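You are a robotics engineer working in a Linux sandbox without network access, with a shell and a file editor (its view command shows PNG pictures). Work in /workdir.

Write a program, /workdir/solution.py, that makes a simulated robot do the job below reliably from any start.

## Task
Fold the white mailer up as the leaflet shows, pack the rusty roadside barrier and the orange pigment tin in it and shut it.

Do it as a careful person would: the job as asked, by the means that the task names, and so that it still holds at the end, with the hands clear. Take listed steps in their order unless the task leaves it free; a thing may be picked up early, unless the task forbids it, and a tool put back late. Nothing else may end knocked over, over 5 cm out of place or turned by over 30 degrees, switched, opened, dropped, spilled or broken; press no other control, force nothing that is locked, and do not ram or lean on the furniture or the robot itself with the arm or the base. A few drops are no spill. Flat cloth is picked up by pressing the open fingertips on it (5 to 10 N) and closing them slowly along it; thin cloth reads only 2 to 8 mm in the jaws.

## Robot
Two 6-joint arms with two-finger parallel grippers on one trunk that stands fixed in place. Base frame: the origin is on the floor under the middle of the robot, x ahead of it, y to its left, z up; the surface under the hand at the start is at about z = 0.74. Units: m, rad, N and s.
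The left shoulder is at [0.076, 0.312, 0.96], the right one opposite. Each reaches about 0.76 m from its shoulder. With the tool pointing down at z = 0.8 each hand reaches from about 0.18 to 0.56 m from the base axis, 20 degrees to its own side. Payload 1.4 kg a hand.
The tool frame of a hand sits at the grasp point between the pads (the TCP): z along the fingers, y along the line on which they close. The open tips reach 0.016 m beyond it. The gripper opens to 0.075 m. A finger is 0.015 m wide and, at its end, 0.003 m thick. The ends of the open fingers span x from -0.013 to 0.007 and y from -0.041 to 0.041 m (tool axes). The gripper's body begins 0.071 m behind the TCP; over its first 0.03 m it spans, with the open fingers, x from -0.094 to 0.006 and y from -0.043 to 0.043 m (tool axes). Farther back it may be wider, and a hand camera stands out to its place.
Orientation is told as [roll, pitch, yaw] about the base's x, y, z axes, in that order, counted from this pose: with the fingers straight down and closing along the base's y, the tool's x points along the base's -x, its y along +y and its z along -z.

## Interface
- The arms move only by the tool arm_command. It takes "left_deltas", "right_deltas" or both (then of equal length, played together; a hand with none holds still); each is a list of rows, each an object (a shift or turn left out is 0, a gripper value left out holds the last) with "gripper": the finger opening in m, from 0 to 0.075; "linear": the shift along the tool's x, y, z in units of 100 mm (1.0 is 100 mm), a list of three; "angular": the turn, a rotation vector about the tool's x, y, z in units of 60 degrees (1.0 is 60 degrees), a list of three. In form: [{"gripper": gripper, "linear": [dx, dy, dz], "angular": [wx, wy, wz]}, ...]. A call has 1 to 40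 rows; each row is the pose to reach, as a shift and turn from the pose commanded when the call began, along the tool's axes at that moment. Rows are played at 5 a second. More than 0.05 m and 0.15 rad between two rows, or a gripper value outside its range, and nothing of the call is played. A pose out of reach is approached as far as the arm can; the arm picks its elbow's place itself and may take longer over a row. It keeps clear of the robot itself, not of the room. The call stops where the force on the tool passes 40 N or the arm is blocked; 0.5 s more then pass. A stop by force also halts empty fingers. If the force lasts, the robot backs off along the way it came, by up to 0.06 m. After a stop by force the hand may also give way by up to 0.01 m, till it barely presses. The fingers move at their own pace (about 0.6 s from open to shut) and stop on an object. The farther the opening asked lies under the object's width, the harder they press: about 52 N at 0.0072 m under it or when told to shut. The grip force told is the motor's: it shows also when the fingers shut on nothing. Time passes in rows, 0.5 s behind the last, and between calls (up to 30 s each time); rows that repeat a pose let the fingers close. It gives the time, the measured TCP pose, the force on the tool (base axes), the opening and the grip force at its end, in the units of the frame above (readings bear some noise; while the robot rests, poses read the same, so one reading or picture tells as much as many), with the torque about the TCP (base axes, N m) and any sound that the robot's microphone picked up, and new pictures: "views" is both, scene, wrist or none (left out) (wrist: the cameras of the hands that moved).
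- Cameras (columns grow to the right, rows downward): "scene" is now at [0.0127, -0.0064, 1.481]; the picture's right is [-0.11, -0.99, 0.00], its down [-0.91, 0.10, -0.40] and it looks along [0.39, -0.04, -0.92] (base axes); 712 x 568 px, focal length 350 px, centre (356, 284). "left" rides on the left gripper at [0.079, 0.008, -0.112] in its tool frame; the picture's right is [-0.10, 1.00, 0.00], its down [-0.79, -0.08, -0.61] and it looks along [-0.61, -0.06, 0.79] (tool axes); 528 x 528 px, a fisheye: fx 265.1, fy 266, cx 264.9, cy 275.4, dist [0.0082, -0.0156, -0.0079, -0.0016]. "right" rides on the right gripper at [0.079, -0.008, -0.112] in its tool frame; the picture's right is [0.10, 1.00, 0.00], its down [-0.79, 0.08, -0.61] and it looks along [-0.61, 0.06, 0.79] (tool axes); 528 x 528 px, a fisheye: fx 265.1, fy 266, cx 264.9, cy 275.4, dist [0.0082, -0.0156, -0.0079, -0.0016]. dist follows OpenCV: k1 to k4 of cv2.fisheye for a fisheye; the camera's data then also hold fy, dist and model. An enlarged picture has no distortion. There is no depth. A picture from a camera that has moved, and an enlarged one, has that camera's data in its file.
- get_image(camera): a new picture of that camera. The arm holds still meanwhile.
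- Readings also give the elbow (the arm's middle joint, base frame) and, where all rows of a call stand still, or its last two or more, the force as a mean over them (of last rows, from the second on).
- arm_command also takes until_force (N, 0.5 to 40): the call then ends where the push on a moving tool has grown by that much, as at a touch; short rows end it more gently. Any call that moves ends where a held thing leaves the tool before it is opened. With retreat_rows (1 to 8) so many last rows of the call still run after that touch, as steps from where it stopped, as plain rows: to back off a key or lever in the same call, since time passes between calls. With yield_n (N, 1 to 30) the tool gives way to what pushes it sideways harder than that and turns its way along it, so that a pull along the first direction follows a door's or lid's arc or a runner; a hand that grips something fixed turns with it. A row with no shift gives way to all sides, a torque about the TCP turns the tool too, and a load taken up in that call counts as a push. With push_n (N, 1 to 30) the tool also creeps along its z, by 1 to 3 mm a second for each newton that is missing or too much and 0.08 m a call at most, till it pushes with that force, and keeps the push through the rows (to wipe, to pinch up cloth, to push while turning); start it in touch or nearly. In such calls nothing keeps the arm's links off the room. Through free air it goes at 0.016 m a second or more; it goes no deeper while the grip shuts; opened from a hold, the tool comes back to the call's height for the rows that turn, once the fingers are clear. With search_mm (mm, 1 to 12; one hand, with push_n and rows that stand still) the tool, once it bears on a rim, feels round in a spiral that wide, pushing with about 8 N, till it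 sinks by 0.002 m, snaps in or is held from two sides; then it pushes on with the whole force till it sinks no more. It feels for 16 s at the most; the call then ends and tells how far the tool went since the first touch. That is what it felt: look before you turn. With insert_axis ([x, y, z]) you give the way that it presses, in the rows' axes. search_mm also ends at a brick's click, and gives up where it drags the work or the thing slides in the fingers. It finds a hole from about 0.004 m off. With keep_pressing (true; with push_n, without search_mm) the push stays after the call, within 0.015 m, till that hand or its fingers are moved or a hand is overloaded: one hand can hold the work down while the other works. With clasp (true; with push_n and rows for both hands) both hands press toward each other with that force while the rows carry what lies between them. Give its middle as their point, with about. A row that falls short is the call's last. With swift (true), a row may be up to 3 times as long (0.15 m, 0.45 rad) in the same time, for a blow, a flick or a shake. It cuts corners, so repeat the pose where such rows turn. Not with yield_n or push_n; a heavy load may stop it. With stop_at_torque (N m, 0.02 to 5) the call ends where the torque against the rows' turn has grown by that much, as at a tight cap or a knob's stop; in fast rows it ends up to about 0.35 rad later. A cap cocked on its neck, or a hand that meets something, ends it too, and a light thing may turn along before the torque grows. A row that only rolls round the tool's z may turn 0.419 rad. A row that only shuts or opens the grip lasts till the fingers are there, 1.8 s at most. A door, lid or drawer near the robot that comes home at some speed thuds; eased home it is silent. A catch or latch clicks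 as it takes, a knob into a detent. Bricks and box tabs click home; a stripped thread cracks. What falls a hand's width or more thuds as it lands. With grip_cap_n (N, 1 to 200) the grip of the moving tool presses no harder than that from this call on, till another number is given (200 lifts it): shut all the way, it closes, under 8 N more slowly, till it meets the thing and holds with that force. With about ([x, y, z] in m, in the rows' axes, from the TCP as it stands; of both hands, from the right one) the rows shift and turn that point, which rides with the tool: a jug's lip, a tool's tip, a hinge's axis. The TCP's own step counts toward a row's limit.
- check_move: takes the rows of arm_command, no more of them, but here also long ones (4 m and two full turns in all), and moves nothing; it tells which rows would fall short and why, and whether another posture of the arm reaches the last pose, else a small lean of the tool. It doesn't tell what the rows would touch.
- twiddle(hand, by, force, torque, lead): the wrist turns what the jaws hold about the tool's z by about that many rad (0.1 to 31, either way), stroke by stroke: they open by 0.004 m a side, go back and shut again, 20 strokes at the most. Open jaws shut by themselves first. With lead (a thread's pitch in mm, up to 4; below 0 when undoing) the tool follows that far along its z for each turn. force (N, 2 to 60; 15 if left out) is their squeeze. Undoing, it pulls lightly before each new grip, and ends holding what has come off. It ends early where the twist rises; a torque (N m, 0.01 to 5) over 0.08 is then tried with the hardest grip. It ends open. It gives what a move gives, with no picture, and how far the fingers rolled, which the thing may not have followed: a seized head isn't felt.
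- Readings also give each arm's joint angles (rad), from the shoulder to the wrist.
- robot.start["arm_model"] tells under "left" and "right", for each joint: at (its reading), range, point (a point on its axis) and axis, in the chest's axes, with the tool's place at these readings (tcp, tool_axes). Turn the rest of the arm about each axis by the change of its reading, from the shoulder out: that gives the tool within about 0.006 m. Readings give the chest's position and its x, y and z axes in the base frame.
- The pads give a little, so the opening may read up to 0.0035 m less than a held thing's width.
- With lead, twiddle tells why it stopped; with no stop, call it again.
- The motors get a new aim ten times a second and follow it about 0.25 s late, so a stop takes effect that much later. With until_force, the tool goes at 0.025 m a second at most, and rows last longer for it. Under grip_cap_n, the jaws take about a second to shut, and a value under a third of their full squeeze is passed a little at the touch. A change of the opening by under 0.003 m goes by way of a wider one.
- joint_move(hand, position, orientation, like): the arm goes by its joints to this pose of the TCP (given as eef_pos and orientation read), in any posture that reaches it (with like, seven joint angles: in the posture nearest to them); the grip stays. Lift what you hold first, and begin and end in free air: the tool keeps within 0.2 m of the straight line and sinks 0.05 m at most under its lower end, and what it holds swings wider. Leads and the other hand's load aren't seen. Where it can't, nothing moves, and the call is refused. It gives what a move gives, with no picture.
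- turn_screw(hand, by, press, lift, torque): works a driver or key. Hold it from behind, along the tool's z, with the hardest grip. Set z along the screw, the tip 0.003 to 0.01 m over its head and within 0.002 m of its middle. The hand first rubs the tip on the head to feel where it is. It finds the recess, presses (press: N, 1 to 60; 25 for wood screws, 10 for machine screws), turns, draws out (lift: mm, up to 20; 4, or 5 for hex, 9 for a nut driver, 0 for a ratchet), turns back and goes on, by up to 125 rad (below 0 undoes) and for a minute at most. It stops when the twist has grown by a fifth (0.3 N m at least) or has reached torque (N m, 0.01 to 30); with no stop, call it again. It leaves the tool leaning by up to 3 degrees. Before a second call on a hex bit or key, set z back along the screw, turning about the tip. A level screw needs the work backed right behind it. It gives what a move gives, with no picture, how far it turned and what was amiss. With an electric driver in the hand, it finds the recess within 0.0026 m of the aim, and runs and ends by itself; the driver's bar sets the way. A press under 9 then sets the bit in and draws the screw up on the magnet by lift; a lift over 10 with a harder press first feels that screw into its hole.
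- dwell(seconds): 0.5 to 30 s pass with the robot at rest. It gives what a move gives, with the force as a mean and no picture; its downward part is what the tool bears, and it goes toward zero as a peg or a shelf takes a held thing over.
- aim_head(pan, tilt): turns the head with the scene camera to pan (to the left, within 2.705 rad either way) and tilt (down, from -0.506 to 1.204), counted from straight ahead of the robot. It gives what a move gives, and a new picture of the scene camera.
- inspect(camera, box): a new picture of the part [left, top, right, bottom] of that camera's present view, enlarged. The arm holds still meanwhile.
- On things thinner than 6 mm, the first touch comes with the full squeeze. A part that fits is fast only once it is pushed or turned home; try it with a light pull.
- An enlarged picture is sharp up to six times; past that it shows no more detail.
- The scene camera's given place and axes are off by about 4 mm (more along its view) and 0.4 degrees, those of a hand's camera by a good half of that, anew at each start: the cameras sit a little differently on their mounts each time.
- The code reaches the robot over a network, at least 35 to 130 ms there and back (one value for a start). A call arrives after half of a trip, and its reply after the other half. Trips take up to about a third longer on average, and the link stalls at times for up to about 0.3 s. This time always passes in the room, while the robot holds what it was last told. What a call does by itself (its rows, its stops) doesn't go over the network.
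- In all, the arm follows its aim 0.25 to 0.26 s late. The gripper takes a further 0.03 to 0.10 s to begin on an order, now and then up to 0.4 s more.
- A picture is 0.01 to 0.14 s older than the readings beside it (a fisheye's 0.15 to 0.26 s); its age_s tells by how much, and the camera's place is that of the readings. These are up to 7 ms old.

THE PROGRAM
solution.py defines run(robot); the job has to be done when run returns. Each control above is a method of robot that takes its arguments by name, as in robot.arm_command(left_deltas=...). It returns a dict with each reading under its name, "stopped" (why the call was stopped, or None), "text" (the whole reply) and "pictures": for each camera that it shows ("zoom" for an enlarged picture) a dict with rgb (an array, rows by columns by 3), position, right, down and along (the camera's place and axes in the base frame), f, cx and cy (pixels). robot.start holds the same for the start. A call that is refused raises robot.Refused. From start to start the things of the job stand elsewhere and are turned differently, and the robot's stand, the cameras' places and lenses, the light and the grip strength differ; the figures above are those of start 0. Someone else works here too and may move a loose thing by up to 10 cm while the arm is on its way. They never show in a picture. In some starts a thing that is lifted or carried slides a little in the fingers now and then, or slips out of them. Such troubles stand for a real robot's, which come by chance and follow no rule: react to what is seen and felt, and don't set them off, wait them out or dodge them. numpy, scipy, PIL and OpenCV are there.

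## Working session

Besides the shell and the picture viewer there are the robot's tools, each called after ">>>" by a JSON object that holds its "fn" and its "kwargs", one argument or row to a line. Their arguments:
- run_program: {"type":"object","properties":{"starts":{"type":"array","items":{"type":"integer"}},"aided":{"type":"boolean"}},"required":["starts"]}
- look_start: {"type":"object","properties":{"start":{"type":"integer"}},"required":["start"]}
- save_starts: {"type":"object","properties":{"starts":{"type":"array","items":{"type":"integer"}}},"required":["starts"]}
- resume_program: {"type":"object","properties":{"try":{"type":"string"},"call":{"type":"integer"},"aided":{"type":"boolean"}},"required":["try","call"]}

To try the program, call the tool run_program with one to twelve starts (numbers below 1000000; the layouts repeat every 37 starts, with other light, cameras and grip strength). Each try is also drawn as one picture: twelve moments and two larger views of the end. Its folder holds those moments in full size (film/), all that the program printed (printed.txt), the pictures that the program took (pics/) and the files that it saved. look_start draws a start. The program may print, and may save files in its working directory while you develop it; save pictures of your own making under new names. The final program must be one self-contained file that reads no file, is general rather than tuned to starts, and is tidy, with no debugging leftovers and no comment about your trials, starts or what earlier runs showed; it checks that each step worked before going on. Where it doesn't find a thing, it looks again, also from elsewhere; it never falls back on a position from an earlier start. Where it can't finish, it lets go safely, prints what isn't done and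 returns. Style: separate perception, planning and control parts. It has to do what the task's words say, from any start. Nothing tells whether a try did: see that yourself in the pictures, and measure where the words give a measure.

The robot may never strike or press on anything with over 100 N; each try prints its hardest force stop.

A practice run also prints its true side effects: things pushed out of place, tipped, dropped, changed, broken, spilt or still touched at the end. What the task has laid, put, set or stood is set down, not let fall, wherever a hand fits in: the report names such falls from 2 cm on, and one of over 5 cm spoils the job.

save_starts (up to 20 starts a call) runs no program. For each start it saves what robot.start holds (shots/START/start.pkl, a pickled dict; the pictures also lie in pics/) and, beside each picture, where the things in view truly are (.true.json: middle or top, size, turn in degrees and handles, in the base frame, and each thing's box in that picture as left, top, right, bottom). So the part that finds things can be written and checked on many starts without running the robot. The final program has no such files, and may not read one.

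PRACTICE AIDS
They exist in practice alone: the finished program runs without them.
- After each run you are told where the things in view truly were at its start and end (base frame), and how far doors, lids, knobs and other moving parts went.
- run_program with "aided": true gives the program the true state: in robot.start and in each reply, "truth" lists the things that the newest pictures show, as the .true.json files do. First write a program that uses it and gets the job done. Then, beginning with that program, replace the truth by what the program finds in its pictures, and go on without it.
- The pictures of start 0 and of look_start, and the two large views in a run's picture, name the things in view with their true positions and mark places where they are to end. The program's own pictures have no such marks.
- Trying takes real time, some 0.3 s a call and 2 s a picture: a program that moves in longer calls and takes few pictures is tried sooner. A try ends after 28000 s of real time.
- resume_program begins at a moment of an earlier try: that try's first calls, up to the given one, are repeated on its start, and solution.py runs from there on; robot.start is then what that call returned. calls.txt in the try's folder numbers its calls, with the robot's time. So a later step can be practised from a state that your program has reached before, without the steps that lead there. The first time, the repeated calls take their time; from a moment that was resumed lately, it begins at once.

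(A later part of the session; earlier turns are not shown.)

```bash
cd /workdir; cat dev/model.py dev/dbg.py; cat lg.sh
```

```text
CARD = 0.003


def arc(centre, radius, start, end, count=6):
    a = np.radians(np.linspace(start, end, count))
    return list(zip(centre[0] + radius * np.cos(a), centre[1] + radius * np.sin(a)))


def mirrored(half):
    """The whole of a line that is given on its +X side."""
    return half + [(-x, y) for x, y in half[::-1]]


class Panel:
    """A stiff piece of the blank: its crease and its cut edges, in millimetres on the flat blank."""

    def __init__(self, name, parent, pivot, outward, cuts, outline=None):
        self.name, self.parent = name, parent
        self.pivot = np.r_[pivot, 0.0] / 1000
        self.outward = np.r_[outward, 0.0]
        self.axis = np.cross(self.outward, UP)
        self.along = np.abs(self.axis) * (-1 if outward[0] and pivot[1] > 0 else 1)
        self.outline = np.array(outline or cuts[0], float) / 1000
        self.cuts = [np.array(c, float) / 1000 for c in cuts]
        self.corner = self.outline.min(0)
        size = np.ceil((self.outline.max(0) - self.corner) * 2000).astype(int) + 1
        self.mask = np.zeros(size[::-1], np.uint8)
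        cv2.fillPoly(self.mask, [np.round((self.outline - self.corner) * 2000).astype(np.int32)], 1)

    def holds(self, xy):
        i = np.round((xy - self.corner) * 2000).astype(int)
        inside = ((i >= 0) & (i < self.mask.shape[::-1])).all(-1)
        inside[inside] = self.mask[i[inside][:, 1], i[inside][:, 0]] > 0
        return inside


def blank_panels():
    """X runs along the front wall, Y toward the lid, from the middle of the floor."""
    front_edge = mirrored([(94.8, -126.9)] + arc((0, -126.9), 10.8, 0, 75, 4))
    panels = [
        Panel("floor", None, (0, 0), (1, 0), [], mirrored([(98.3, -61.5), (98.3, 61.5)])),
        Panel("front", "floor", (0, -61.5), (0, -1), [front_edge], front_edge + [(-94.8, -61.5), (94.8, -61.5)]),
        Panel("back", "floor", (0, 61.5), (0, 1), [], mirrored([(94.8, 61.5), (94.8, 126.5)])),
        Panel("lid", "back", (0, 126.5), (0, 1), [], mirrored([(87.5, 126.5), (87.5, 246.5)])),
        Panel("flap", "lid", (0, 246.5), (0, 1), [mirrored([(83.1, 248.5)] + arc((61.1, 285), 22, 0, 90))]),
    ]
    for side, s in (("left", -1), ("right", 1)):
        def line(points, t=1):
            return [(s * x, t * y) for x, y in points]

        def both(points):
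            return line(points) + line(points[::-1], -1)
        for end, t in (("front", -1), ("back", 1)):
            ear = line([(97, 65), (149.5, 65), (153.5, 69), (153.5, 109), (128.5, 122.8), (97, 124.8)], t)
            panels.append(Panel(f"{side} {end} ear", end, (s * 94.8, t * 94.5), (s, 0), [ear],
                                line([(94.8, 65)], t) + ear + line([(94.8, 125)], t)))
        inner = both([(170.1, 59), (234.7, 56.3)])
        rim = line([(171, 59), (234.7, 56.3), (234.7, 45)])
        wing = line([(89, 129.5), (104, 134.4), (120, 146.3), (133, 162), (144, 181), (144, 221.2), (89, 241)])
        panels += [
            Panel(side + " wall", "floor", (s * 98.3, 0), (s, 0),
                  [line([(99, 63.3), (163.3, 63.3)], t) for t in (1, -1)], both([(98.3, 63.3), (163.3, 63.3)])),
            Panel(side + " top", side + " wall", (s * 163.3, 0), (s, 0), [], both([(163.3, 59), (170.1, 59)])),
            Panel(side + " inner", side + " top", (s * 170.1, 0), (s, 0),
                  [rim, both([(234.7, 19)]), [(x, -y) for x, y in rim]], inner),
            Panel(side + " wing", "lid", (s * 87.5, 185), (s, 0), [wing],
                  line([(87.5, 129)]) + wing + line([(87.5, 242)])),
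        ]
    return panels


PANELS = blank_panels()
INDEX = {p.name: i for i, p in enumerate(PANELS)}


def ancestry():
    table = np.zeros((len(PANELS), len(PANELS)), bool)
    for i, p in enumerate(PANELS[1:], 1):
        table[i] = table[INDEX[p.parent]]
        table[i, i] = True
    return table


CARRIED_BY = ancestry()


class Mailer:
    """Where the floor lies and how far each crease is folded; frames take the flat blank to each panel's place."""

    def __init__(self, origin, R, angles=None):
        self.origin, self.R = np.array(origin, float), np.array(R, float)
        self.angles = np.zeros(len(PANELS)) if angles is None else np.array(angles, float)
        self.yaw = np.degrees(np.arctan2(self.R[1, 0], self.R[0, 0]))
        self.frames = [(self.R, self.origin + self.R[:, 2] * CARD / 2)]
        for p, angle in zip(PANELS[1:], self.angles[1:]):
            R, t = self.frames[INDEX[p.parent]]
            fold = rot(p.axis, angle)
            self.frames.append((R @ fold, t + R @ (p.pivot - fold @ p.pivot)))

    def __getitem__(self, name):
        return float(np.degrees(self.angles[INDEX[name]]))

    def folded(self, changes):
        angles = self.angles.copy()
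        for name, degrees in changes.items():
            angles[INDEX[name]] = np.radians(degrees)
        return Mailer(self.origin, self.R, angles)

    @property
    def pose(self):
        return np.r_[self.origin[:2], self.yaw]

    @property
    def ajar(self):
        """How many degrees the lid is short of shut."""
        return 180 - self["back"] - self["lid"]

    def lid_at(self, ajar, flap):
        return self.folded({"lid": 180 - self["back"] - ajar, "flap": flap})

    def latched(self, side):
        return self[side + " wall"] > 80 and self[side + " top"] > 70

    def locked(self):
        """The creases that a side holds fast once it is rolled in, with their angles."""
        angles = {}
        for side in filter(self.latched, HANDS):
            angles.update({name: 90 for name in INDEX if name.startswith(side) and "wing" not in name}, front=86, back=87)
        return angles

    def encloses(self, points, margin=0.0):
        """Whether these points lie over the floor, by so many millimetres, with walls round them."""
        x, y, _ = np.moveaxis(np.abs((points - self.origin) @ self.R) / MM, -1, 0)
        return (x < 90 - margin) & (y < 60 - margin) & all(map(self.latched, HANDS))

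    def laid(self, x, y, yaw):
        return Mailer([x, y, TABLE], rot(UP, np.radians(yaw)), self.angles)

    def toward(self, other, share):
        turn = cv2.Rodrigues(rotvec(other.R @ self.R.T) * share)[0]
        return Mailer(self.origin + share * (other.origin - self.origin), turn @ self.R,
                      self.angles + share * (other.angles - self.angles))

    def at(self, x, y, z=0.0):
        """The point so many millimetres from the floor's middle, in the mailer's axes."""
        return self.origin + self.way(x, y, z) * MM

    def way(self, x, y, z=0.0):
        return vector(x, y, z) @ self.R.T

    def axes(self, name):
        """A panel's directions: along its crease (with X, or Y, or down once it stands), away from it, and inside."""
        panel, R = PANELS[INDEX[name]], self.frames[INDEX[name]][0]
        return R @ panel.along, R @ panel.outward, R[:, 2]

    def on(self, name, along, out, inside=0.0):
        """The point so many millimetres from the middle of a panel's crease, in the panel's directions."""
        R, t = self.frames[INDEX[name]]
        return t + R @ PANELS[INDEX[name]].pivot + vector(along, out, inside) @ np.array(self.axes(name)) * MM


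def sprung_back(folded):
    """The angle at which a crease comes to rest after it was folded so far."""
    return max(0.0, 0.6 * (folded - 16))


def crease_moment(name, rest, angle):
    """What it takes (N m) to hold a crease that rested at one angle at another."""
    panel = PANELS[INDEX[name]]
    length = np.ptp(panel.outline @ panel.axis[:2])
    rest = max(rest, 0.0)
    return (1.3 if "wall" in name else 0.7) * length * np.clip((angle - rest) / (rest / 1.5 + 16), 0, 1)


def rim_of(mailer):
    """Points round all the panels."""
    rims = [np.linspace(p.outline, np.roll(p.outline, 1, 0), 4 if len(p.outline) < 8 else 1, endpoint=False)
            for p in PANELS]
    return np.vstack([rim.reshape(-1, 2) @ R[:, :2].T + t for rim, (R, t) in zip(rims, mailer.frames)])

np.set_printoptions(precision=3, suppress=True, linewidth=220)
import builtins, pickle, os, time, sys, traceback
from PIL import Image
_log=open('log.txt','w')
def print(*a,**k): builtins.print(*a,**k,file=_log,flush=True)
TR={}
def short(n): return n[13:].replace('outer wall','wall').replace('wall top','top').replace('inner wall','inner').replace('lid wing','wing').replace('tuck flap','flap').replace('front wall','front').replace('back wall','back')
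def ab(n): return n.replace('left ','L').replace('right ','R').replace('front ear','fe').replace('back ear','be').replace(' ','')
class Spy:
    def __init__(s,robot,n=0): s.r=robot; s.n=n; s.start=robot.start; s.Refused=robot.Refused; s.fresh={}; s.t=0; s.upd(robot.start)
    def upd(s,r):
        s.t=r.get('time',s.t)
        for t in r.get('truth',[]):
            k=short(t['name']) if 'now' in t else t['name']; TR[k]=t['now'] if 'now' in t else t; s.fresh[k]=s.n
    def __getattr__(s,name):
        f=getattr(s.r,name)
        def call(**k):
            assert time.time()-T0<LIMIT,'time up'
            r=f(**k); s.n+=1; s.upd(r); open('texts.txt','a').write(f'#{s.n} {name} '+str({a:(len(b) if isinstance(b,list) else b) for a,b in k.items()})+'\n'+str(r.get('text'))+'\n')
            if r.get('stopped'): print(f'   !! call {s.n} stopped:',r['stopped'])
            if 'out of reach' in r.get('text',''): print(f'   !! call {s.n}',[l for l in r['text'].split('\n') if 'out of reach' in l][0][45:])
            if 'heard' in r.get('text',''): print(f'   ~~ call {s.n}',r['text'][r['text'].index('heard'):].split('\n')[0])
            return r
        return call
SPY=JJ=None
def truth_line(m=None):
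    out=[f"{ab(k)}={TR[k]:.0f}{'' if SPY.fresh[k]==SPY.n else '?'}" for k in INDEX if k in TR and abs(TR[k])>1.5]
    t=TR.get('white mailer')
    if t: out.append(f"@{t['centre'][0]*1000:.0f},{t['centre'][1]*1000:.0f},{t['yaw']:.0f}"+(f" z{t['centre'][2]*1000-741:.0f} tilt{t['tilt']}" if t['tilt'] or t['centre'][2]>0.7425 else ''))
    return ' '.join(out)
def est_line(m): return ' '.join(f"{ab(k)}={m[k]:.0f}" for k in INDEX if abs(m[k])>3.5)+f" @{m.origin[0]*1000:.0f},{m.origin[1]*1000:.0f},{m.yaw:.0f}"
def diff_line(m):
    t=TR.get('white mailer')
    if not t: return ''
    return 'true: '+' '.join(f"{ab(k)}={TR[k]:.0f}" for k in INDEX if k in TR and SPY.fresh[k]>=SPY.n-1 and abs(TR[k]-m[k])>3.5)+' '+truth_line().split('@')[-1]
LAST={}
def changes():
    out=[f"{ab(k)}={TR[k]:.0f}" for k in INDEX if k in TR and abs(TR[k]-LAST.get(k,0))>1.5]
    LAST.update({k:TR[k] for k in INDEX if k in TR and abs(TR[k]-LAST.get(k,0))>1.5})
    return ' '.join(out)+' @'+truth_line().split('@')[-1]
def overlay(view,m):
    im=view.rgb.copy(); im[view.blocked]=im[view.blocked]*0.6+[0,0,60]
    panel,place,pix,nor=outline_in(view,m.frames)
    if len(pix):
      off,f=find_edges(view,pix,nor,3)
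      for p,o,ff in zip(pix,off,f): cv2.circle(im,tuple(np.round(p*16).astype(int).tolist()),16,(0,200,0) if ff and abs(o)<1.5 else (255,0,0),-1,cv2.LINE_AA,4)
    return im
def tell(J,h,tag):
    a=J.hands[h]; m=J.mailer; R=a.kin.forward(a.angles())[1]
    loc=lambda p:np.round((p-m.origin)@m.R*1000).astype(int).tolist()
    e=(a.place()-a.kin.forward(a.target)[0]-a.shift)@m.R*1000
    print(f"  [{SPY.n}] {tag} {h[0].upper()} tip{loc(a.place(TIP))} err{np.round(e).astype(int).tolist()} w={a.width:.1f} F{np.round(a.force@m.R).astype(int).tolist()} |",changes())
def snap(J,h=None,scene=True):
    if h: J.eyes.wrist(h)
    if scene: J.eyes.close_up(rim_of(J.mailer))
def instrument(cls):
    track=Eyes.track
    def track2(s,m,views,*aa):
        pickle.dump((m,[{**v.__dict__,'tones':None} for v in views],aa,{k:TR[k] for k in TR if SPY.fresh[k]>=SPY.n-2}),open(f'look{SPY.n:03}.pkl','wb'))
        r=m2,ag,ex=track(s,m,views,*aa); ims=[overlay(v,m2) for v in views]; H=max(i.shape[0] for i in ims)
        Image.fromarray(np.hstack([np.pad(i,((0,H-i.shape[0]),(0,0),(0,0))) for i in ims])).save(f'ov{SPY.n:03}.jpg',quality=88)
        print(f"  [{SPY.n}] look {ag.sum():.0f}/{ex.sum():.0f}",est_line(m2),'|',diff_line(m2))
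        return r
    Eyes.track=track2
    fa=cls.find_again
    def fa2(s): print('  !! ASTRAY',(['']*3+traceback.format_exc().strip().split('\n'))[-3].strip()[-60:]); ASTRAYS.append(1); assert len(ASTRAYS)<=RECOVER; return fa(s)
    cls.find_again=fa2
    choose=Planner.choose
    def choose2(s,hand,build,ranges,*a,**k):
        c,v=choose(s,hand,build,ranges,*a,**k)
        s.count=getattr(s,'count',0)+1
        return c,v
    Planner.choose=choose2
    app=cls.set_out
    def app2(s,*plans):
        for plan in plans: print(f"  plan({s.planner.count}) {plan.move.what} {plan.hand[0].upper()} {plan.cost:.1f}",' '.join(f'{k}={x:.0f}' for k,x in plan.values.items())); s.planner.count=0
        return app(s,*plans)
    cls.set_out=app2
def checkpoint(J,name):
    r=J.hands.robot; rep=J.hands.reply; J.hands.robot=J.eyes.robot=None; J.hands.reply={k:v for k,v in rep.items() if k!='pictures'}
    pickle.dump((J,SPY.n,dict(TR)),open(f'cp_{name}.pkl','wb')); J.hands.robot=J.eyes.robot=r
    print(f'== {name} call {SPY.n} t={SPY.t:.0f} real={time.time()-T0:.0f} cpu={time.process_time():.0f}')
T0=time.time()
def begin(robot,cls):
    """new job, or the one of /workdir/resume.txt when resumed"""
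    global SPY
    if robot.start.get('time',0)>0.5:
        path=open('/workdir/resume.txt').read().strip(); J,n,tr=pickle.load(open(path,'rb'))
        SPY=Spy(robot,n); TR.update(tr); SPY.fresh={k:0 for k in TR}; J.hands.robot=J.eyes.robot=SPY; J.__class__=cls; J.__dict__.setdefault('unsure',{}); J.__dict__.setdefault('calibrated',True); J.hands.__dict__.setdefault('clicks',0)
        for h in HANDS:
            J.hands[h].kin.__dict__.setdefault('displaced',np.zeros(3)); J.eyes.errors[h]=np.r_[J.eyes.errors[h],0,0,0][:15]
        return J,path.split('cp_')[-1][:-4]
    SPY=Spy(robot); return cls(SPY),None
def stages(robot,cls,todo,until=None):
    register(); instrument(cls); J,done=begin(robot,cls); globals()['JJ']=J; names=[n for n,_ in todo]
    try:
        for n,f in todo[names.index(done)+1 if done else 0:]:
            print('>>',n); J.persist(lambda:f(J)); checkpoint(J,n)
            if n==until: break
    except Exception: print(traceback.format_exc()[-900:])
def register():
    import types
    m=types.ModuleType('sol'); sys.modules['sol']=m; mine=Mailer.__module__
    for k,v in list(globals().items()):
        if isinstance(v,type) and v.__module__==mine: v.__module__='sol'; setattr(m,k,v)
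def cal(J):
    J.calibrate(); print([(h,np.degrees(J.eyes.errors[h][:6]).round(1),(J.eyes.errors[h][12:]*1000).round()) for h in HANDS],(J.eyes.head_error*1000).round())
    J.look()
def sur(J):
    J.survey(); r=J.room; print(np.round([r.near,r.far,r.right,r.left],3),est_line(J.mailer),{k:(b.centre.round(3).tolist(),round(np.degrees(b.yaw))) for k,b in J.room.blocks.items()})
EACH=False; RECOVER=6; ASTRAYS=[]; LIMIT=4100
#!/bin/bash
# lg.sh run_start from to : compact log
sed -n "/$2/,/${3:-ZZZZ}/p" runs/$1/log.txt | grep -v -E '^\s+(File|print|J\.|self\.|~|\(|raise|return|f\()' | sed -E 's/ Ltop=-?[0-9]( |$)/ /g; s/ Rtop=-?[0-9]( |$)/ /g; s/stopped: stopped in //; s/; the commanded pose is now the measured one//; s/^ +//' | cut -c1-${W:-190}
```

```bash
cd /workdir; cat dev/strokes.py dev/moves.py
```

```text
TIP = (1, 0, 16)
LENGTHS = {"front": 65.4, "inner": 64.6, "wing": 56.5, "flap": 60.5, "ear": 58.7, "lid": 150.0}


def between(states, step=12.0):
    """These states of the mailer with others between, no more than so many degrees or millimetres apart."""
    way = [states[0]]
    for a, b in zip(states[:-1], states[1:]):
        change = max(np.degrees(np.abs(b.angles - a.angles).sum() + np.linalg.norm(rotvec(b.R @ a.R.T))),
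                     np.linalg.norm(b.origin - a.origin) / MM / 2)
        count = max(1, int(np.ceil(change / step)))
        way += [a.toward(b, (i + 1) / count) for i in range(count)]
    return way


def flat_on(mailer, name, pitch, flip, lean=0.0):
    """Tool axes with the pads flat on a panel folded farther by the lean, pointing at its crease but for the pitch."""
    along, out, inside = mailer.axes(name)
    c, s = column(cosd(lean)), column(sind(lean))
    out, inside = c * out + s * inside, c * inside - s * out
    return tool_frame(column(sind(pitch)) * along - column(cosd(pitch)) * out, column(np.sign(flip)) * inside)


def drawn_back(step, distances, opening, mailer=None, touch=None):
    return [Step(step.p - step.R[..., 2] * d * MM, step.R, (0, 0, 0), opening, mailer or step.mailer,
                 step.touch if touch is None else touch) for d in distances]


def lowest_corner(R):
    return 1 + 5 * np.clip(-R[..., 2, 0] / 0.15, -1, 1)


def pinch_stroke(mailer, name, turn, along, pitch, flip, held=None, gap=2.5, press=26.0):
    """Pinches a panel that lies low between its edge and its crease, and tips it up about the inner fingertip."""
    parent, rest = PANELS[INDEX[name]].parent, mailer[name]
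    flat = mailer.folded({name: 0})
    touch = ("table", "footing", name, parent, PANELS[INDEX[parent]].parent or parent)
    edge = LENGTHS[name.split()[-1]] * cosd(rest)
    gap = max(gap, (OPEN - edge) / 2 - 2)

    def step(lean, height, opening, state, push=0.0, share=1.0, speed=0.05):
        R = flat_on(mailer.folded({name: 90 + lean}), name, pitch, flip)
        inner = edge + gap - OPEN if opening == OPEN else edge - opening
        place = flat.on(name, along, inner + (1 - share) * opening / 2, height + 1.5)
        return Step(place, R, vector(lowest_corner(R), share * np.sign(flip) * opening / 2, 16), opening, state,
                    touch, -push * UP, speed)
    tips = [step(lean, 0, held or OPEN - 2 * gap, mailer.folded({name: rest + lean}), press,
                 speed=0.003 if 0 < lean < 3 and rest < 5 else 0.03)
            for lean in (-2, *np.linspace(2, turn, 5))]
    after = mailer.folded({name: sprung_back(rest + turn)})
    return {"hover": [step(-3, 30 + 65 * sind(rest), OPEN, mailer), step(-3, 8, OPEN, mailer)],
            "land": [step(-3, 0, OPEN, mailer, speed=0.02), step(-3, -1, OPEN, mailer, press, 0.45, 0.03)],
            "tip": tips,
            "leave": [step(turn, 1, OPEN, after), step(turn / 2, 15, OPEN, after, speed=0.1),
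                      step(-3, 30 + 65 * sind(after[name]), OPEN, after, speed=0.1)]}


def turning_force(state, crease, rest, place):
    """The push at this place that holds a crease at its angle."""
    _, out, inside = state.axes(crease)
    way = np.cross(np.cross(out, inside), np.mean(np.reshape(place, (-1, 3)), 0) - state.on(crease, 0, 0))
    return way / (way @ way) * crease_moment(crease, rest, state[crease])


def grip_stroke(rest, states, name, along, out, pitch, flip, press=0.0, touch=(), lever=None, bearing=None):
    """Takes a raised panel between the pads, leads it through these states and lets go in the last.

    While a crease turns, the hand presses down with so many newtons, at the grip or at the bearing (X, Y).
    The lever is a crease that is turned by a push rather than by the pads' hold.
    """
    touch = (name, *touch)

    def step(state, force=0.0, aside=0.0):
        place = state.on(name, along, out, aside)
        push = turning_force(state, lever, rest[lever], place) if lever and force else 0
        return Step(place, flat_on(state, name, pitch, flip), TIP, 0, state, touch, push - force * UP,
                    moment=np.cross(state.at(*bearing) - place, -force * UP) if bearing else (0, 0, 0))
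    span = LENGTHS[name.split()[-1]]
    corners = rest.on(name, np.array([-25, 25, 0]), np.array([span, span, 30]))
    astray = (corners - states[0].on(name, 0, 0)) @ states[0].axes(name)[2] / MM
    forces = [0.0] + [press * np.any(a.angles != b.angles) for a, b in zip(states[:-2], states[1:])] + [0.0]
    return {"reach": drawn_back(step(states[0], aside=(astray.min() + astray.max()) / 2), (55, 35, 15, 0),
                                min(np.ptp(astray) + 28, OPEN), rest),
            "lead": [step(state, force) for state, force in zip(states, forces)],
            "leave": drawn_back(step(states[-1]), (0, 25, 50), 32)}


def flatten_stroke(mailer, name, along, out, pitch, flip, start=72, end=178):
    """Leads a wall upright in a grip, presses it on down with the outer fingertip and lets it come back."""
    rest, after = mailer[name], sprung_back(end)

    def step(angle, rested):
        state, slant = mailer.folded({name: angle}), angle - 88
        opening = 3 + (LENGTHS[name] + 8 - np.min(out)) * sind(slant)
        R = flat_on(mailer.folded({name: 88}), name, pitch * (1 - slant / 180), flip)
        place = state.on(name, along, out + 5 * sind(slant), -1.5)
        push = turning_force(state, name, rested, place)
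        if rested == rest:
            push = push + state.axes(name)[2] * np.interp(angle, (88, 100, 140, 170), (0, 2.5, 3.5, 13))
        return Step(place, R, vector(1, -np.sign(flip) * opening / 2, 16), opening, state,
                    (name, "floor", "table"), push)
    up = grip_stroke(mailer, [mailer.folded({name: a}) for a in (start, 88)], name, along, out, pitch, flip)
    ease = [step(a, after) for a in np.linspace(end, after, 5)[1:]]
    return {"reach": up["reach"], "lead": up["lead"], "press": [step(a, rest) for a in np.linspace(88, end, 7)[1:]],
            "ease": ease, "leave": drawn_back(ease[-1], (0, 25, 55), 36)}


def leaning(mailer, lean_x, lean_y, roll):
    """Tool axes with the hand leaning toward the mailer's X and Y, and the jaws turned from its X."""
    z = -mailer.way(np.tan(np.radians(lean_x)), np.tan(np.radians(lean_y)), 1.0)
    return tool_frame(z, mailer.way(cosd(roll), sind(roll)))


def pin_stroke(states, x, y, lean_x, lean_y, roll, press=20.0):
    """Presses the floor to the table with shut fingertips while the mailer goes through these states."""
    R = leaning(states[0], lean_x, lean_y, roll)
    flat = [name for name in ("floor", "back", "left wall", "right wall") if all(s[name] < 5 for s in states)]

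    def step(state, height, push=0.0, speed=0.08):
        return Step(state.at(x, y, 3 + height), R, vector(lowest_corner(R), 0, 16), 0, state, ("table", *flat),
                    -push * UP, speed)
    return {"hover": drawn_back(step(states[0], 8), (60, 25, 0), 0),
            "land": [step(states[0], 0, 0, 0.02), step(states[0], -1, press, 0.03)],
            "stay": [step(state, -1, press) for state in states[1:]],
            "leave": drawn_back(step(states[-1], 5), (0, 25, 60), 0)}


def clamp_stroke(states, name, along, out, pitch, flip, press=8.0):
    """Holds the mailer to the table by a wall that is locked, while it goes through these states."""
    mailer, side = states[0], name.split()[0]
    R, place = flat_on(mailer, name, pitch, flip), mailer.on(name, along, out, 3.4 * (side in HANDS))
    touch = [panel for panel in INDEX if panel.startswith(side) and "wing" not in panel]

    def step(state, force=0.0):
        return Step(place, R, TIP, 0, state, touch, -force * UP, moment=0.7 * np.cross(mailer.origin - place, -force * UP))
    return {"hover": drawn_back(step(mailer), (70, 45, 20, 0), 34), "land": [step(mailer), step(mailer, press)],
            "stay": [step(state, press) for state in states[1:]],
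            "leave": [step(states[-1])] + drawn_back(step(states[-1]), (0, 30, 70), 34)}


def roll_stroke(mailer, side, along, pitch, tilt, press=27.0):
    """Pushes a side wall up and its inner wall over with one fingertip, while the other comes to back the wall.

    Then the hand slides straight down till its body bears on the roll, and presses the tabs into their slots.
    """
    wall, top, roll = (f"{side} {part}" for part in ("wall", "top", "inner"))
    touch = wall, top, roll, side + " front ear", side + " back ear"
    flip, slant = 1 if side == "right" else -1, 46.5
    low, rest, home = mailer[wall], mailer[roll], mailer.folded({wall: 90, top: 90, roll: 90})

    def step(raised, rolled, lean, opening, out=39, push=(0, 0), share=0.0):
        state = mailer.folded({wall: raised, top: 0, roll: rolled})
        R = flat_on(state, wall, pitch + share * (slant - pitch), flip, 90 - lean - raised)
        return Step(state.on(roll, along, out, -1.5), R, vector(5, flip * opening / 2, 16), opening, state, touch,
                    push[0] * mailer.way(-flip, 0) - push[1] * UP, 0.05)

    def seated(height, force, opening, backing=True):
        place = home.on(wall, along - 63.5, 66.5 + height, max(opening / 2 - 1.6, 3.4) if backing else 3.4)
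        return Step(place, flat_on(home, wall, slant, flip), (3, 0, -71), opening, home,
                    (*touch, "floor", "table", *(name + "!" for name in (*touch, "front"))), -force * UP, 0.04)
    return {"reach": drawn_back(step(low, rest, tilt, 20, 17), (45, 28, 12, 0), 20),
            "up": [step(low + 18, rest + 4, tilt, 20, 18, (1.5, 0)), step(low / 3 + 46, rest + 8, tilt, 34, 26, (1.5, 0)),
                   step(70, rest + 10, tilt / 2 + 23, 48, 33, (1.5, 0)), step(83, rest / 2 + 42, 45, 60, 38, (1.5, 0.5))],
            "over": [step(88, 92, 34, 51, push=(2, 1.5)), step(88, 110, 16, 42, push=(2, 3), share=0.3),
                     step(88, 128, 0, 35, push=(1.5, 3.5), share=0.7), step(89, 145, 0, 27, push=(1.5, 4), share=1)],
            "down": [seated(14, 5, 27), seated(3, 6, 27)],
            "close": [seated(3, 6, 19), seated(3, 6, 12)],
            "crease": [seated(2, press / 2, 15), seated(0, press, 15)],
            "ease": [seated(3, 2, 13)],
            "seat": [seated(2, press / 2, 10.4), seated(0, press, 10.4)],
            "leave": [seated(height, 0, 28, False) for height in (8, 40, 85)]}


def leading_corner(R, way):
    return 1 + 6 * np.clip(R[..., 0] @ way / 0.15, -1, 1)


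def wing_stroke(mailer, name, along, pitch, flip, out=36.0):
    """Pushes a wing over with one fingertip, while the other goes behind the lid, and pinches it flat."""
    rest, flat = mailer[name], mailer.folded({name: 0})
    R, (_, outward, inside) = flat_on(flat, name, pitch, flip), flat.axes(name)

    def step(angle, clear, rested=rest, lift=0.0):
        state = mailer.folded({name: angle})
        place, thick = state.on(name, along, out, -1.5 - lift), 3 * (angle < 85)
        opening = max(out * sind(angle) - (1.5 + lift) * cosd(angle) + 1.5 + clear - thick, 0)
        push = turning_force(state, name, rested, place)
        return Step(place, R, vector(leading_corner(R, -outward), np.sign(flip) * (opening / 2 + thick), 16), opening,
                    state, (name, "lid"), push - inside * min(push @ inside, 0), 0.04)
    first, last = step(rest, 12, lift=7), step(95, 9, 95, 6)
    return {"reach": drawn_back(first, (50, 25, 0), first.opening),
            "close": [step(angle, clear) for angle, clear in ((rest + 12, 10), (85, 8), (105, 5), (128, 2), (152, 0), (178, -4))],
            "leave": [step(160, 6, 160, 3), step(128, 8, 128, 4), *drawn_back(last, (0, 25, 45), last.opening)]}


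def tuck_stroke(mailer, along, pitch, flip, lean, out=40.0, narrow=44):
    """One fingertip bends the flap under; the other lands on the lid and brings it down till the flap is in."""
    start, rest, across = mailer.ajar, mailer["flap"], mailer.way(1, 0)

    def pose(state, place, finger, slope, opening, push):
        span, down = mailer.way(0, cosd(slope), sind(slope)), mailer.way(0, sind(slope), -cosd(slope))
        R = tool_frame(column(cosd(pitch)) * down + column(sind(pitch)) * across, column(np.sign(flip)) * span)
        return Step(place + column(along) * across * MM, R,
                    vector(leading_corner(R, -UP), finger * np.sign(flip) * opening / 2, 16), opening, state,
                    ("flap", "lid"), push, 0.04)

    def on_flap(elevation, flap, slope, opening, lift=0.0):
        state = mailer.lid_at(elevation, flap)
        place = state.on("flap", 0, out + max(100 - flap, 0) / 8, -1.5 - lift)
        push = turning_force(state, "flap", rest, place) + state.axes("lid")[2] * 1.2 * (opening == narrow)
        return pose(state, place, -1, slope, opening, push)

    def astride(elevation, flap=113):
        depth = out * sind(flap) + 1.5 - 1.5 * cosd(flap)
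        return on_flap(elevation, flap, max(np.degrees(np.arcsin(depth / narrow)) - elevation, 0), narrow)

    def on_lid(elevation, slope, force, lift=0.0):
        state = mailer.lid_at(elevation, 100)
        return pose(state, state.on("lid", 0, 62, -1.5 - lift), 1, slope, 66, mailer.way(0, -force / 4, -force))
    return {"reach": drawn_back(on_flap(start, rest, lean, 60, 7), (45, 20, 0), 60),
            "close": [on_flap(start - 2, rest + 4, lean, 60), on_flap(start - 8, (rest + 104) / 2, lean / 2, 60),
                      on_flap(start - 10, 100, 0, 60), astride(start - 14, 108),
                      *(astride(e) for e in np.linspace(start - 14, 23, 7)[1:])],
            "leave": [on_lid(19, 18, 3), on_lid(12, 4, 4), *(on_lid(12, 4, 0, lift) for lift in (6, 30, 70))]}


def backstop_stroke(states, along, pitch, flip, away):
    """Puts the back of an open fingertip behind the back wall, while the mailer goes through these states."""
    wall = states[0].folded({"back": 85})
    flat, inside = flat_on(wall, "back", pitch, flip), wall.axes("back")[2]
    R = tool_frame(flat[..., 2] + column(np.tan(np.radians(away))) * inside, flat[..., 1])

    def step(state, gap):
        return Step(wall.on("back", along, 42, -4.5 - gap), R, vector(1, np.sign(flip) * OPEN / 2, 16), OPEN, state,
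                    ("back", "lid"), speed=0.04)
    return {"hover": drawn_back(step(states[0], 18), (35, 15, 0), OPEN, touch=()), "land": [step(states[0], 3)],
            "stay": [step(state, 3) for state in states[1:]],
            "leave": drawn_back(step(states[-1], 14), (0, 20, 45), OPEN, touch=())}


def shut_stroke(mailer, x, out, lean_x, lean_y, roll, press=1.5):
    """Presses the lid down with shut fingertips."""
    R, start = leaning(mailer, lean_x, lean_y, roll), mailer.ajar

    def step(elevation, height, push=0.0, speed=0.03):
        state = mailer.lid_at(elevation, 88 + elevation / 2)
        return Step(state.on("lid", x, out, -1.5 - height), R, vector(lowest_corner(R), 0, 16), 0, state,
                    ("lid", "flap"), -push * UP, speed)
    return {"reach": drawn_back(step(start, 10), (50, 20, 0), 0),
            "close": [step(start, 0), step(start / 2 + 1, 0, press / 2), step(2, 0, press)],
            "leave": [step(2, 3), step(0, 25, speed=0.08), step(0, 70, speed=0.1)]}


def carry_stroke(mailer, name, good, place, turn, end, lean, height, tip_back=0.0, width=None):
    """Takes one of the goods from above and sets it down at a place; turn and end are the hand's headings there.

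    The hand leans along its pads all the while, and toward the mailer's front by tip_back at the end.
    """
    width, clear = width or GOODS[name][1] / MM, 4.0 * (name == "tin")

    def step(spot, heading, raised, opening, back=0.0, push=0.0, speed=0.08):
        ahead = vector(cosd(heading), sind(heading), 0)
        down = -UP - column(np.tan(np.radians(lean))) * ahead + column(np.tan(np.radians(back))) * mailer.way(0, 1)
        R = tool_frame(down, np.cross(UP, ahead))
        up = clear + raised + np.abs(R[..., 2, 1]) * width / 2
        return Step(spot + column(up) * UP * MM, R, vector(lowest_corner(R), 0, 16), opening, mailer,
                    (name, "table", "floor"), -push * UP, speed)
    source, held, wide = good.centre - good.half[2] * UP, width - 8, width + 24
    return {"hover": [step(source, turn, max(height, 55), wide)],
            "reach": [step(source, turn, 14, wide), step(source, turn, 0, wide, push=3.0 * (clear == 0), speed=0.03)],
            "lift": [step(source, turn, 8, held, speed=0.03), step(source, turn, height, held)],
            "back": [step(source, turn, 8, held), step(source, turn, 0, held, speed=0.02),
                     step(source, turn, 0, wide), step(source, turn, height, wide)],
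            "set": [step(place, end, height, held, tip_back), step(place, end, 10, held, tip_back, speed=0.05),
                    step(place, end, 0, held, tip_back, 1.0, 0.02)],
            "leave": [step(place, end, raised, width + 12, tip_back) for raised in (0, 25, max(height, 55))]}


class Move:
    """A stroke whose free values are yet to be chosen; build takes the mailer and those values."""

    def __init__(self, what, build, hands=HANDS, **ranges):
        self.what, self.build, self.hands, self.ranges = what, build, hands, ranges


class Plan:
    """A move with its hand and its values; called with the mailer, it gives the stroke."""

    def __init__(self, move, hand, cost, values):
        self.move, self.hand, self.cost, self.values = move, hand, cost, values

    def __call__(self, mailer, **more):
        return self.move.build(mailer, **self.values, **more)


def through(mailer, changes):
    """The mailer's states as these changes, of creases or of its pose, are made one after the other."""
    states = [mailer]
    for change in changes:
        states.append(states[-1].folded(change) if isinstance(change, dict) else states[-1].laid(*change))
    return between(states[1:], 15)


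SPOTS = {"front": (-80, 80), "inner": (-40, 40, 0, 60), "ear": (-4, 14, 5, 8)}
GRIPS = {"front": dict(along=(-75, 75, 0, 150), out=(22, 35), pitch=(-45, 45, 0, 40)),
         "inner": dict(along=(-45, 45, 0, 60), out=(25, 38), pitch=(-45, 45, 0, 40)),
         "ear": dict(along=(-12, 16), out=(18, 38), pitch=(-55, 125)),
         "flap": dict(along=(-55, 55, 0, 80), out=(28, 42), pitch=(-50, 50, 0, 40)),
         "wing": dict(along=(-24, -10), out=(26, 42), pitch=(20, 100))}


def beside_notch(along):
    return np.sign(along) * (24 + 0.7 * np.abs(along))


def pinch_move(name, hands=HANDS):
    def build(mailer, along, **values):
        return pinch_stroke(mailer, name, 48, beside_notch(along) if name == "front" else along, **values)
    return Move(f"the edge of the {name}", build, hands, along=SPOTS[name.split()[-1]], pitch=(-35, 35, 0, 12), flip=FLIP)


def bend_move(name, changes, press=3.0, hands=HANDS, touch=(), lever=None, bearing=None, **ranges):
    def build(mailer, **values):
        return grip_stroke(mailer, through(mailer, changes), name, press=press, touch=touch, lever=lever,
                           bearing=bearing, **values)
    return Move("the " + name, build, hands, **{**GRIPS[name.split()[-1]], **ranges}, flip=FLIP)


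def back_ear_move(side):
    ear = side + " back ear"
    return bend_move(ear, [{ear: 60}, {ear: 154}, {ear: 95}], out=(20, 32), pitch=(-55, 55, 0, 45))


def back_wall_move(side, angle):
    """Lifts the back wall by an ear; with the lid's weight on it, it rests lower than other panels do."""
    ear = side + " back ear"
    return bend_move(ear, [{ear: 88}, {"back": angle}, {"back": 0.73 * angle - 28}], 6.0, lever="back")


def front_ear_move(side):
    ear = side + " front ear"

    def build(mailer, **values):
        changes = [{ear: mailer[ear], "front": 88}, {ear: 160}, {ear: 130}, {ear: 163}, {ear: 92}, {"front": 90}]
        return grip_stroke(mailer, through(mailer, changes), ear, press=4.0, bearing=(0, -61.5), **values)
    return Move("the " + ear, build, along=(-8, 6), out=(28, 42), pitch=(55, 125, 90, 25), flip=FLIP)


def side_move(side):
    wall, inner = side + " wall", side + " inner"
    return bend_move(inner, [{inner: 55}, {wall: 25, inner: 65}, {wall: 60, inner: 58}, {wall: 84, inner: 44},
                             {wall: 44, inner: 46}], 1.0, [side], (side + " back ear", side + " front ear"), wall)


def flatten_move(hand):
    def build(mailer, along, **values):
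        return flatten_stroke(mailer, "front", beside_notch(along), **values)
    return Move("the front wall", build, [hand], along=(-65, 65, 0, 60), out=(44, 48), pitch=(-30, 30, 0, 15), flip=FLIP)


def roll_move(side):
    return Move(f"the {side} roll", lambda mailer, **values: roll_stroke(mailer, side, **values), [side],
                along=(12, 22, 15, 6), pitch=(0, 50, 40, 25), tilt=(46, 60, 56, 6))


def pin_move(hand, states=(), x=(-20, 62)):
    side = 1 if hand == "right" else -1
    return Move("the floor", lambda mailer, x, **values: pin_stroke([mailer, *states], side * x, **values), [hand],
                x=x, y=(-25, 50), lean_x=(-35, 35, 0, 20), lean_y=(-35, 35, 0, 20), roll=(-180, 180))


def side_pin_move(hand, states=()):
    return pin_move(hand, states, (110, 152))


def clamp_move(hand, states=()):
    wall = hand + " wall"
    return Move("the " + wall, lambda mailer, **values: clamp_stroke([mailer, *states], wall, **values), [hand],
                along=(-30, 25), out=(25, 42), pitch=(10, 60, 25, 25), flip=FLIP)


def front_clamp_move(hand, states=()):
    way = 1 if hand == "right" else -1

    def build(mailer, along, lean, **values):
        return clamp_stroke([mailer, *states], "front", way * along, pitch=-way * lean, **values)
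    return Move("the front", build, [hand], along=(-20, 45, 15, 40), out=(28, 40), lean=(10, 52, 35, 25), flip=FLIP)


def prop_move(hand, states):
    """Takes a back ear, slides the mailer to where these states have it, and holds it to the table there.

    The back wall is at first ajar, so that its ears leave the side walls free to come up, and then upright.
    """
    ear = hand + " back ear"

    def build(mailer, place=states[0].pose, **values):
        def leading(start, *changes):
            way = through(start, changes)
            stroke = grip_stroke(start, way + way[-1:], ear, press=6.0, lever="back", bearing=(0, 61.5), **values)
            return stroke["reach"], stroke["lead"][:-1], stroke["leave"]
        there = mailer.laid(*place)
        reach, ajar, _ = leading(mailer, {ear: 88}, {"back": 66}, place, {"back": 68})
        _, upright, leave = leading(there, {ear: 88, "back": 68}, {"back": 89})
        lowered = grip_stroke(there, through(there, [{ear: 88, "back": 66}, mailer.pose, {"back": mailer["back"] + 4}]), ear, **values)
        stay = [Step(upright[-1].p, upright[-1].R, (0, 0, 0), 0, state, upright[-1].touch) for state in (upright[-1].mailer, *states)]
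        return {"reach": reach, "lead": ajar, "rise": upright[1:], "stay": stay, "leave": leave,
                "lower": lowered["lead"] + lowered["leave"]}
    return Move("the " + ear, build, [hand], along=(-5, 18), out=(25, 42), pitch=(20, 80, 60, 25), flip=FLIP)


def slide_move(mailer, name, way):
    """Slides the mailer by a raised panel; the front wall is stood up on the way."""
    held = max(mailer[name], 62)
    changes = [{name: held}, {name: max(held, 90)}, *way[:-1:3], way[-1], {name: max(mailer[name], 54)}]
    return bend_move(name, changes, **({"pitch": (-55, 125)} if "ear" in name else {}))


def flap_move(angle):
    """Bends the flap with the lid led back a little, so that the hand needn't point upward."""
    return bend_move("flap", [{}, {"lid": -19, "flap": angle}, {"lid": -2, "flap": sprung_back(angle) + 3}], 5.0, bearing=(0, 55))


def reopen_move():
    return bend_move("flap", [{}, {"lid": -15, "flap": 75}, {"lid": 5, "flap": 60}], 3.0, bearing=(0, 30))


def wing_move(side, angle):
    wing = side + " wing"
    return bend_move(wing, [{}, {wing: angle}, {wing: sprung_back(angle) + 3}], 5.0, [side], bearing=(0, 55))


def wing_flat_move(side):
    wing = side + " wing"
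    return Move("the " + wing, lambda mailer, **values: wing_stroke(mailer, wing, **values), [side],
                along=(-28, 0), pitch=(10, 55, 25, 25), flip=FLIP)


def tuck_move(hand):
    way = 1 if hand == "right" else -1

    def build(mailer, tilt, **values):
        return tuck_stroke(mailer, pitch=-way * tilt, **values)
    return Move("the flap", build, [hand], along=(-20, 20, 0, 10), tilt=(5, 40, 22, 12), lean=(0, 35, 0, 25), flip=FLIP)


def backstop_move(hand, states=()):
    way = 1 if hand == "right" else -1

    def build(mailer, along, lean, **values):
        return backstop_stroke([mailer, *states], way * along, -way * lean, **values)
    return Move("the back wall", build, [hand], along=(-15, 30, 0, 15), lean=(15, 65, 40, 30), away=(10, 40, 15, 25), flip=FLIP)


def shut_move():
    return Move("the lid", shut_stroke, x=(-40, 40, 0, 30), out=(85, 105), lean_x=(-30, 30, 0, 20),
                lean_y=(-30, 15, 0, 20), roll=(-180, 180))


def carry_move(room, name, place, heading, height, **ranges):
    """Carries one of the goods to place(mailer, **values), the barrier so that it lies along heading(mailer)."""
    def build(mailer, turn, end, lean, tip_back=0.0, width=None, **values):
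        good = room.blocks[name]
        if name == "barrier":
            turn, end = np.degrees(good.yaw) + 180 * (turn > 0), heading(mailer) + 180 * (end > 0)
        return carry_stroke(mailer, name, good, place(mailer, **values), turn, end, lean, height, tip_back, width)
    return Move("the " + name, build, HANDS[::-1], turn=(-180, 180), end=(-180, 180), lean=(-35, 35, 0, 15), **ranges)


def aside_move(room, name, pose):
    return carry_move(room, name, lambda mailer: np.r_[pose[:2], TABLE], lambda mailer: pose[2], 34)


PACKING = {"barrier": dict(x=(-1, 1), y=(17, 27, 23, 3), tip_back=(0, 20, 0, 12)),
           "tin": dict(x=(-35, 35, 0, 40), y=(-29, -22, -26, 2))}


def pack_move(room, name):
    return carry_move(room, name, lambda mailer, x, y: mailer.at(x, y, 3), lambda mailer: mailer.yaw, 88, **PACKING[name])
```

```bash
cd /workdir; for s in 1 5 10 17 11 6 14 18; do echo "--- $s"; W=600 ./lg.sh 067_start$s '>> shut' | grep -A9 -E 'steer.*lid=(6[5-9]|7[0-9])' | sed -E 's/ (Lfe|Lbe|Lwall|Ltop|Linner|Rfe|Rbe|Rwall|Rtop|Rinner|Lwing|Rwing|front)=[0-9]+//g' | head -10; done; cat dev/t30.py
```

```text
--- 1
[593] steer L tip[5, -33, 87] err[0, -1, -2] w=44.4 F[2, 3, 1] | lid=74 flap=115 @378,33,-103
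[597] look 107/203 back=87 lid=90 flap=90 @383,34,-101 | true: lid=47 flap=71 380,33,-101
[597] look 206/270 back=87 lid=44 flap=71 @383,33,-101 | true:  380,33,-101
plan(32) the flap R 1744.3 along=-55 out=28 pitch=-39 flip=1
!! STUCK no hand can get at the flap
!! ASTRAY File "solution.py", line 2045, in set_out
[607] look 96/129 back=87 lid=86 flap=90 @381,33,-102 | true:  380,33,-101
[608] look 81/98 back=87 lid=84 flap=90 @380,33,79 | true:  380,33,-101
[609] look 135/194 back=87 lid=44 flap=57 @381,33,-101 | true:  380,33,-101
plan(8) the front L 151.1 along=75 out=35 pitch=-23 flip=-1
--- 5
[672] steer L tip[5, -30, 89] err[1, 2, 0] w=44.5 F[-1, 1, 4] | lid=72 flap=119 @407,9,-100
[676] look 63/209 back=87 lid=84 flap=90 @416,7,-101 | true: lid=22 flap=97 385,15,-102
[676] look 104/216 back=87 lid=31 flap=79 @416,10,-101 | true: lid=22 flap=97 385,15,-102
plan(32) the flap L 1630.0 along=55 out=28 pitch=50 flip=1
!! STUCK no hand can get at the flap
!! ASTRAY File "solution.py", line 2045, in set_out
[686] look 38/167 back=87 lid=87 flap=90 @659,-11,-95 | true:  386,16,-102
[687] look 32/98 back=87 lid=90 flap=90 @659,-11,85 | true:  386,16,-102
[688] look 22/144 back=87 lid=75 flap=89 @393,60,179 | true:  386,16,-102
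[689] look 97/134 back=87 lid=16 flap=83 @389,19,78 | true:  386,16,-102
--- 10
[691] steer L tip[6, -32, 87] err[0, -1, -2] w=44.2 F[0, 0, 5] | lid=75 flap=115 @388,16,-99
[695] look 138/231 back=86 lid=92 flap=90 @396,11,-99 | true: lid=44 flap=75 391,16,-99
[695] look 199/280 back=87 lid=42 flap=76 @396,12,-99 | true:  391,16,-99
plan(32) the flap R 2907.7 along=-55 out=28 pitch=-35 flip=0
!! STUCK no hand can get at the flap
!! ASTRAY File "solution.py", line 2045, in set_out
[705] look 79/96 back=87 lid=84 flap=90 @394,12,81 | true:  391,16,-99
[706] look 138/184 back=87 lid=43 flap=46 @395,12,-99 | true:  391,16,-99
plan(8) the front L 147.8 along=74 out=35 pitch=-33 flip=-1
!! STUCK no hand can get at the front
--- 17
[641] steer L tip[6, -30, 89] err[1, 1, 0] w=44.6 F[0, 1, 3] | lid=73 @402,18,-93
[645] look 58/224 back=87 lid=90 flap=90 @404,14,-92 | true: lid=22 flap=75 366,19,-92 z4 tilt4
[645] look 96/254 back=87 lid=31 flap=51 @404,12,-92 | true: lid=22 flap=75 366,19,-92 z4 tilt4
!! ASTRAY File "solution.py", line 1973, in look
[653] look 59/111 back=87 lid=83 flap=90 @397,22,88 | true:  366,20,-92
[654] look 28/143 back=87 lid=85 flap=90 @403,17,-87 | true:  366,20,-92
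[655] look 37/160 back=87 lid=96 flap=90 @321,575,0 | true:  366,20,-92
[656] look 99/166 back=87 lid=52 flap=84 @368,16,88 | true:  366,20,-92
[657] look 48/137 back=87 lid=35 flap=81 @362,19,92 | true:  366,20,-92
[658] look 117/202 back=87 lid=36 flap=43 @396,15,-92 | true:  366,20,-92
--- 11
[671] steer L tip[6, -31, 89] err[1, 1, 0] w=44.5 F[1, 2, 3] | lid=73 flap=117 @359,36,-95
[675] look 65/237 back=87 lid=77 flap=90 @369,36,-94 | true: lid=23 331,37,-94 z4 tilt3
[675] look 70/184 back=87 lid=65 flap=57 @368,36,-94 | true: lid=23 flap=88 331,37,-94 z4 tilt3
!! ASTRAY File "solution.py", line 1973, in look
[685] look 56/172 back=87 lid=98 flap=90 @678,-66,-86 | true:  338,39,-95
[686] look 54/108 back=87 lid=90 flap=90 @678,-66,94 | true:  338,39,-95
[687] look 50/178 back=87 lid=96 flap=90 @616,581,0 | true:  338,39,-95
[688] look 91/127 back=87 lid=18 flap=83 @342,40,85 | true:  338,39,-95
[689] look 68/241 back=87 lid=50 flap=37 @680,-66,-85 | true:  338,39,-95
[690] look 52/193 back=87 lid=51 flap=85 @538,581,0 | true:  338,39,-95
--- 6
[642] steer L tip[4, -30, 87] err[-2, 1, -2] w=44.4 F[-1, 1, 3] | lid=74 flap=116 @378,30,-103
[646] look 132/171 back=87 lid=80 flap=90 @378,41,-104 | true: lid=92 371,34,-105
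[646] look 119/194 back=87 lid=73 flap=73 @378,41,-104 | true: lid=92 flap=87 371,34,-105
plan(1) the lid L 0.0 x=2 out=101 lean_x=0 lean_y=0 roll=-107
[650] look 126/158 back=87 lid=82 flap=90 @377,40,-104 | true: lid=92 371,34,-105
[652] close L tip[-1, -37, 70] err[-3, -1, -1] w=0.0 F[0, 1, 3] | lid=96 flap=83 @371,35,-105
[656] look 129/187 back=86 lid=87 flap=88 @376,41,-104 | true: lid=96 flap=83 371,34,-105
== shut call 656 t=1482 real=3242 cpu=180
>> end
[658] look 97/117 back=87 lid=87 flap=88 @376,42,-104 | true:  371,34,-105
--- 14
[651] steer L tip[6, -32, 88] err[0, 0, -1] w=44.3 F[1, 1, 4] | lid=74 flap=114 @386,23,-98
[655] look 151/204 back=86 lid=84 flap=90 @395,19,-98 | true: 389,25,-99
[655] look 131/222 back=87 lid=79 flap=74 @396,19,-98 | true: lid=85 flap=91 389,25,-99
plan(1) the lid L 0.0 x=-1 out=99 lean_x=-0 lean_y=-0 roll=137
[659] look 177/206 back=86 lid=84 flap=90 @395,18,-98 | true: 389,25,-99
[661] close L tip[-1, -34, 71] err[0, -1, 0] w=0.0 F[0, 1, 2] | lid=95 flap=84 @389,25,-99
[665] look 209/241 back=86 lid=84 flap=87 @395,19,-98 | true: lid=95 389,25,-99
== shut call 665 t=1479 real=3332 cpu=169
>> end
[667] look 113/117 back=86 lid=84 flap=87 @394,18,-98 | true:  389,25,-99
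--- 18
[618] steer L tip[5, -32, 87] err[0, 0, -2] w=44.3 F[0, 1, 3] | lid=74 @381,32,-101
[622] look 188/211 back=87 lid=81 flap=90 @384,37,-100 | true:  379,33,-100
[622] look 137/231 back=87 lid=75 flap=73 @384,37,-99 | true: lid=83 flap=93 379,33,-100
plan(1) the lid L 0.0 x=1 out=93 lean_x=-1 lean_y=1 roll=176
[626] look 226/264 back=87 lid=81 flap=89 @383,38,-99 | true: flap=93 379,33,-100
[628] close L tip[0, -26, 72] err[-1, 1, 1] w=0.0 F[0, 1, 3] | lid=94 flap=85 @379,33,-100
[632] look 220/271 back=87 lid=76 flap=88 @383,38,-99 | true: lid=94 379,33,-100
== shut call 632 t=1410 real=3115 cpu=138
>> end
[634] look 93/108 back=87 lid=73 flap=88 @383,38,-100 | true:  379,33,-100
import os,sys,glob,json,pickle; os.chdir('/tmp')
src=open('/workdir/solution.py').read().replace("_log=open('log.txt','w')","_log=sys.stdout").replace("import builtins, pickle","import sys, builtins, pickle")
exec(src); register()
def loadpic(path):
    path=path[:-4]; d=json.load(open(path+'.json')); d['rgb']=np.array(Image.open(path+'.png').convert('RGB')); return d
def wristview(J,pic,hand='right',width=60):
    view=View(pic); e=J.eyes; R=view.R@e.seats[hand][1].T; arm=J.hands[hand]
    q=arm.kin.inverse(view.position-R@e.seats[hand][0],R)[0]; arm.measured=q; arm.torque=np.zeros(6); arm.width=width
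    return e.placed(hand,view,q)
def draw(view,blocks):
    im=view.rgb.copy(); im[view.blocked]=im[view.blocked]*0.6+[0,0,60]
    for b,c in blocks:
        if b is not None:
            for p in view.project(b.rim()): cv2.circle(im,tuple(np.round(p).astype(int).tolist()),1,c,-1)
    return im
def mont(ims,cols=3,w=440):
    ims=[cv2.resize(i,(w,w*i.shape[0]//i.shape[1]),interpolation=cv2.INTER_AREA) for i in ims]; h=max(i.shape[0] for i in ims)
    out=np.zeros((h*((len(ims)+cols-1)//cols),w*cols,3),np.uint8)
    for k,i in enumerate(ims): out[k//cols*h:k//cols*h+i.shape[0],k%cols*w:k%cols*w+w]=i
    Image.fromarray(out).save('/workdir/pics/m.png')
```

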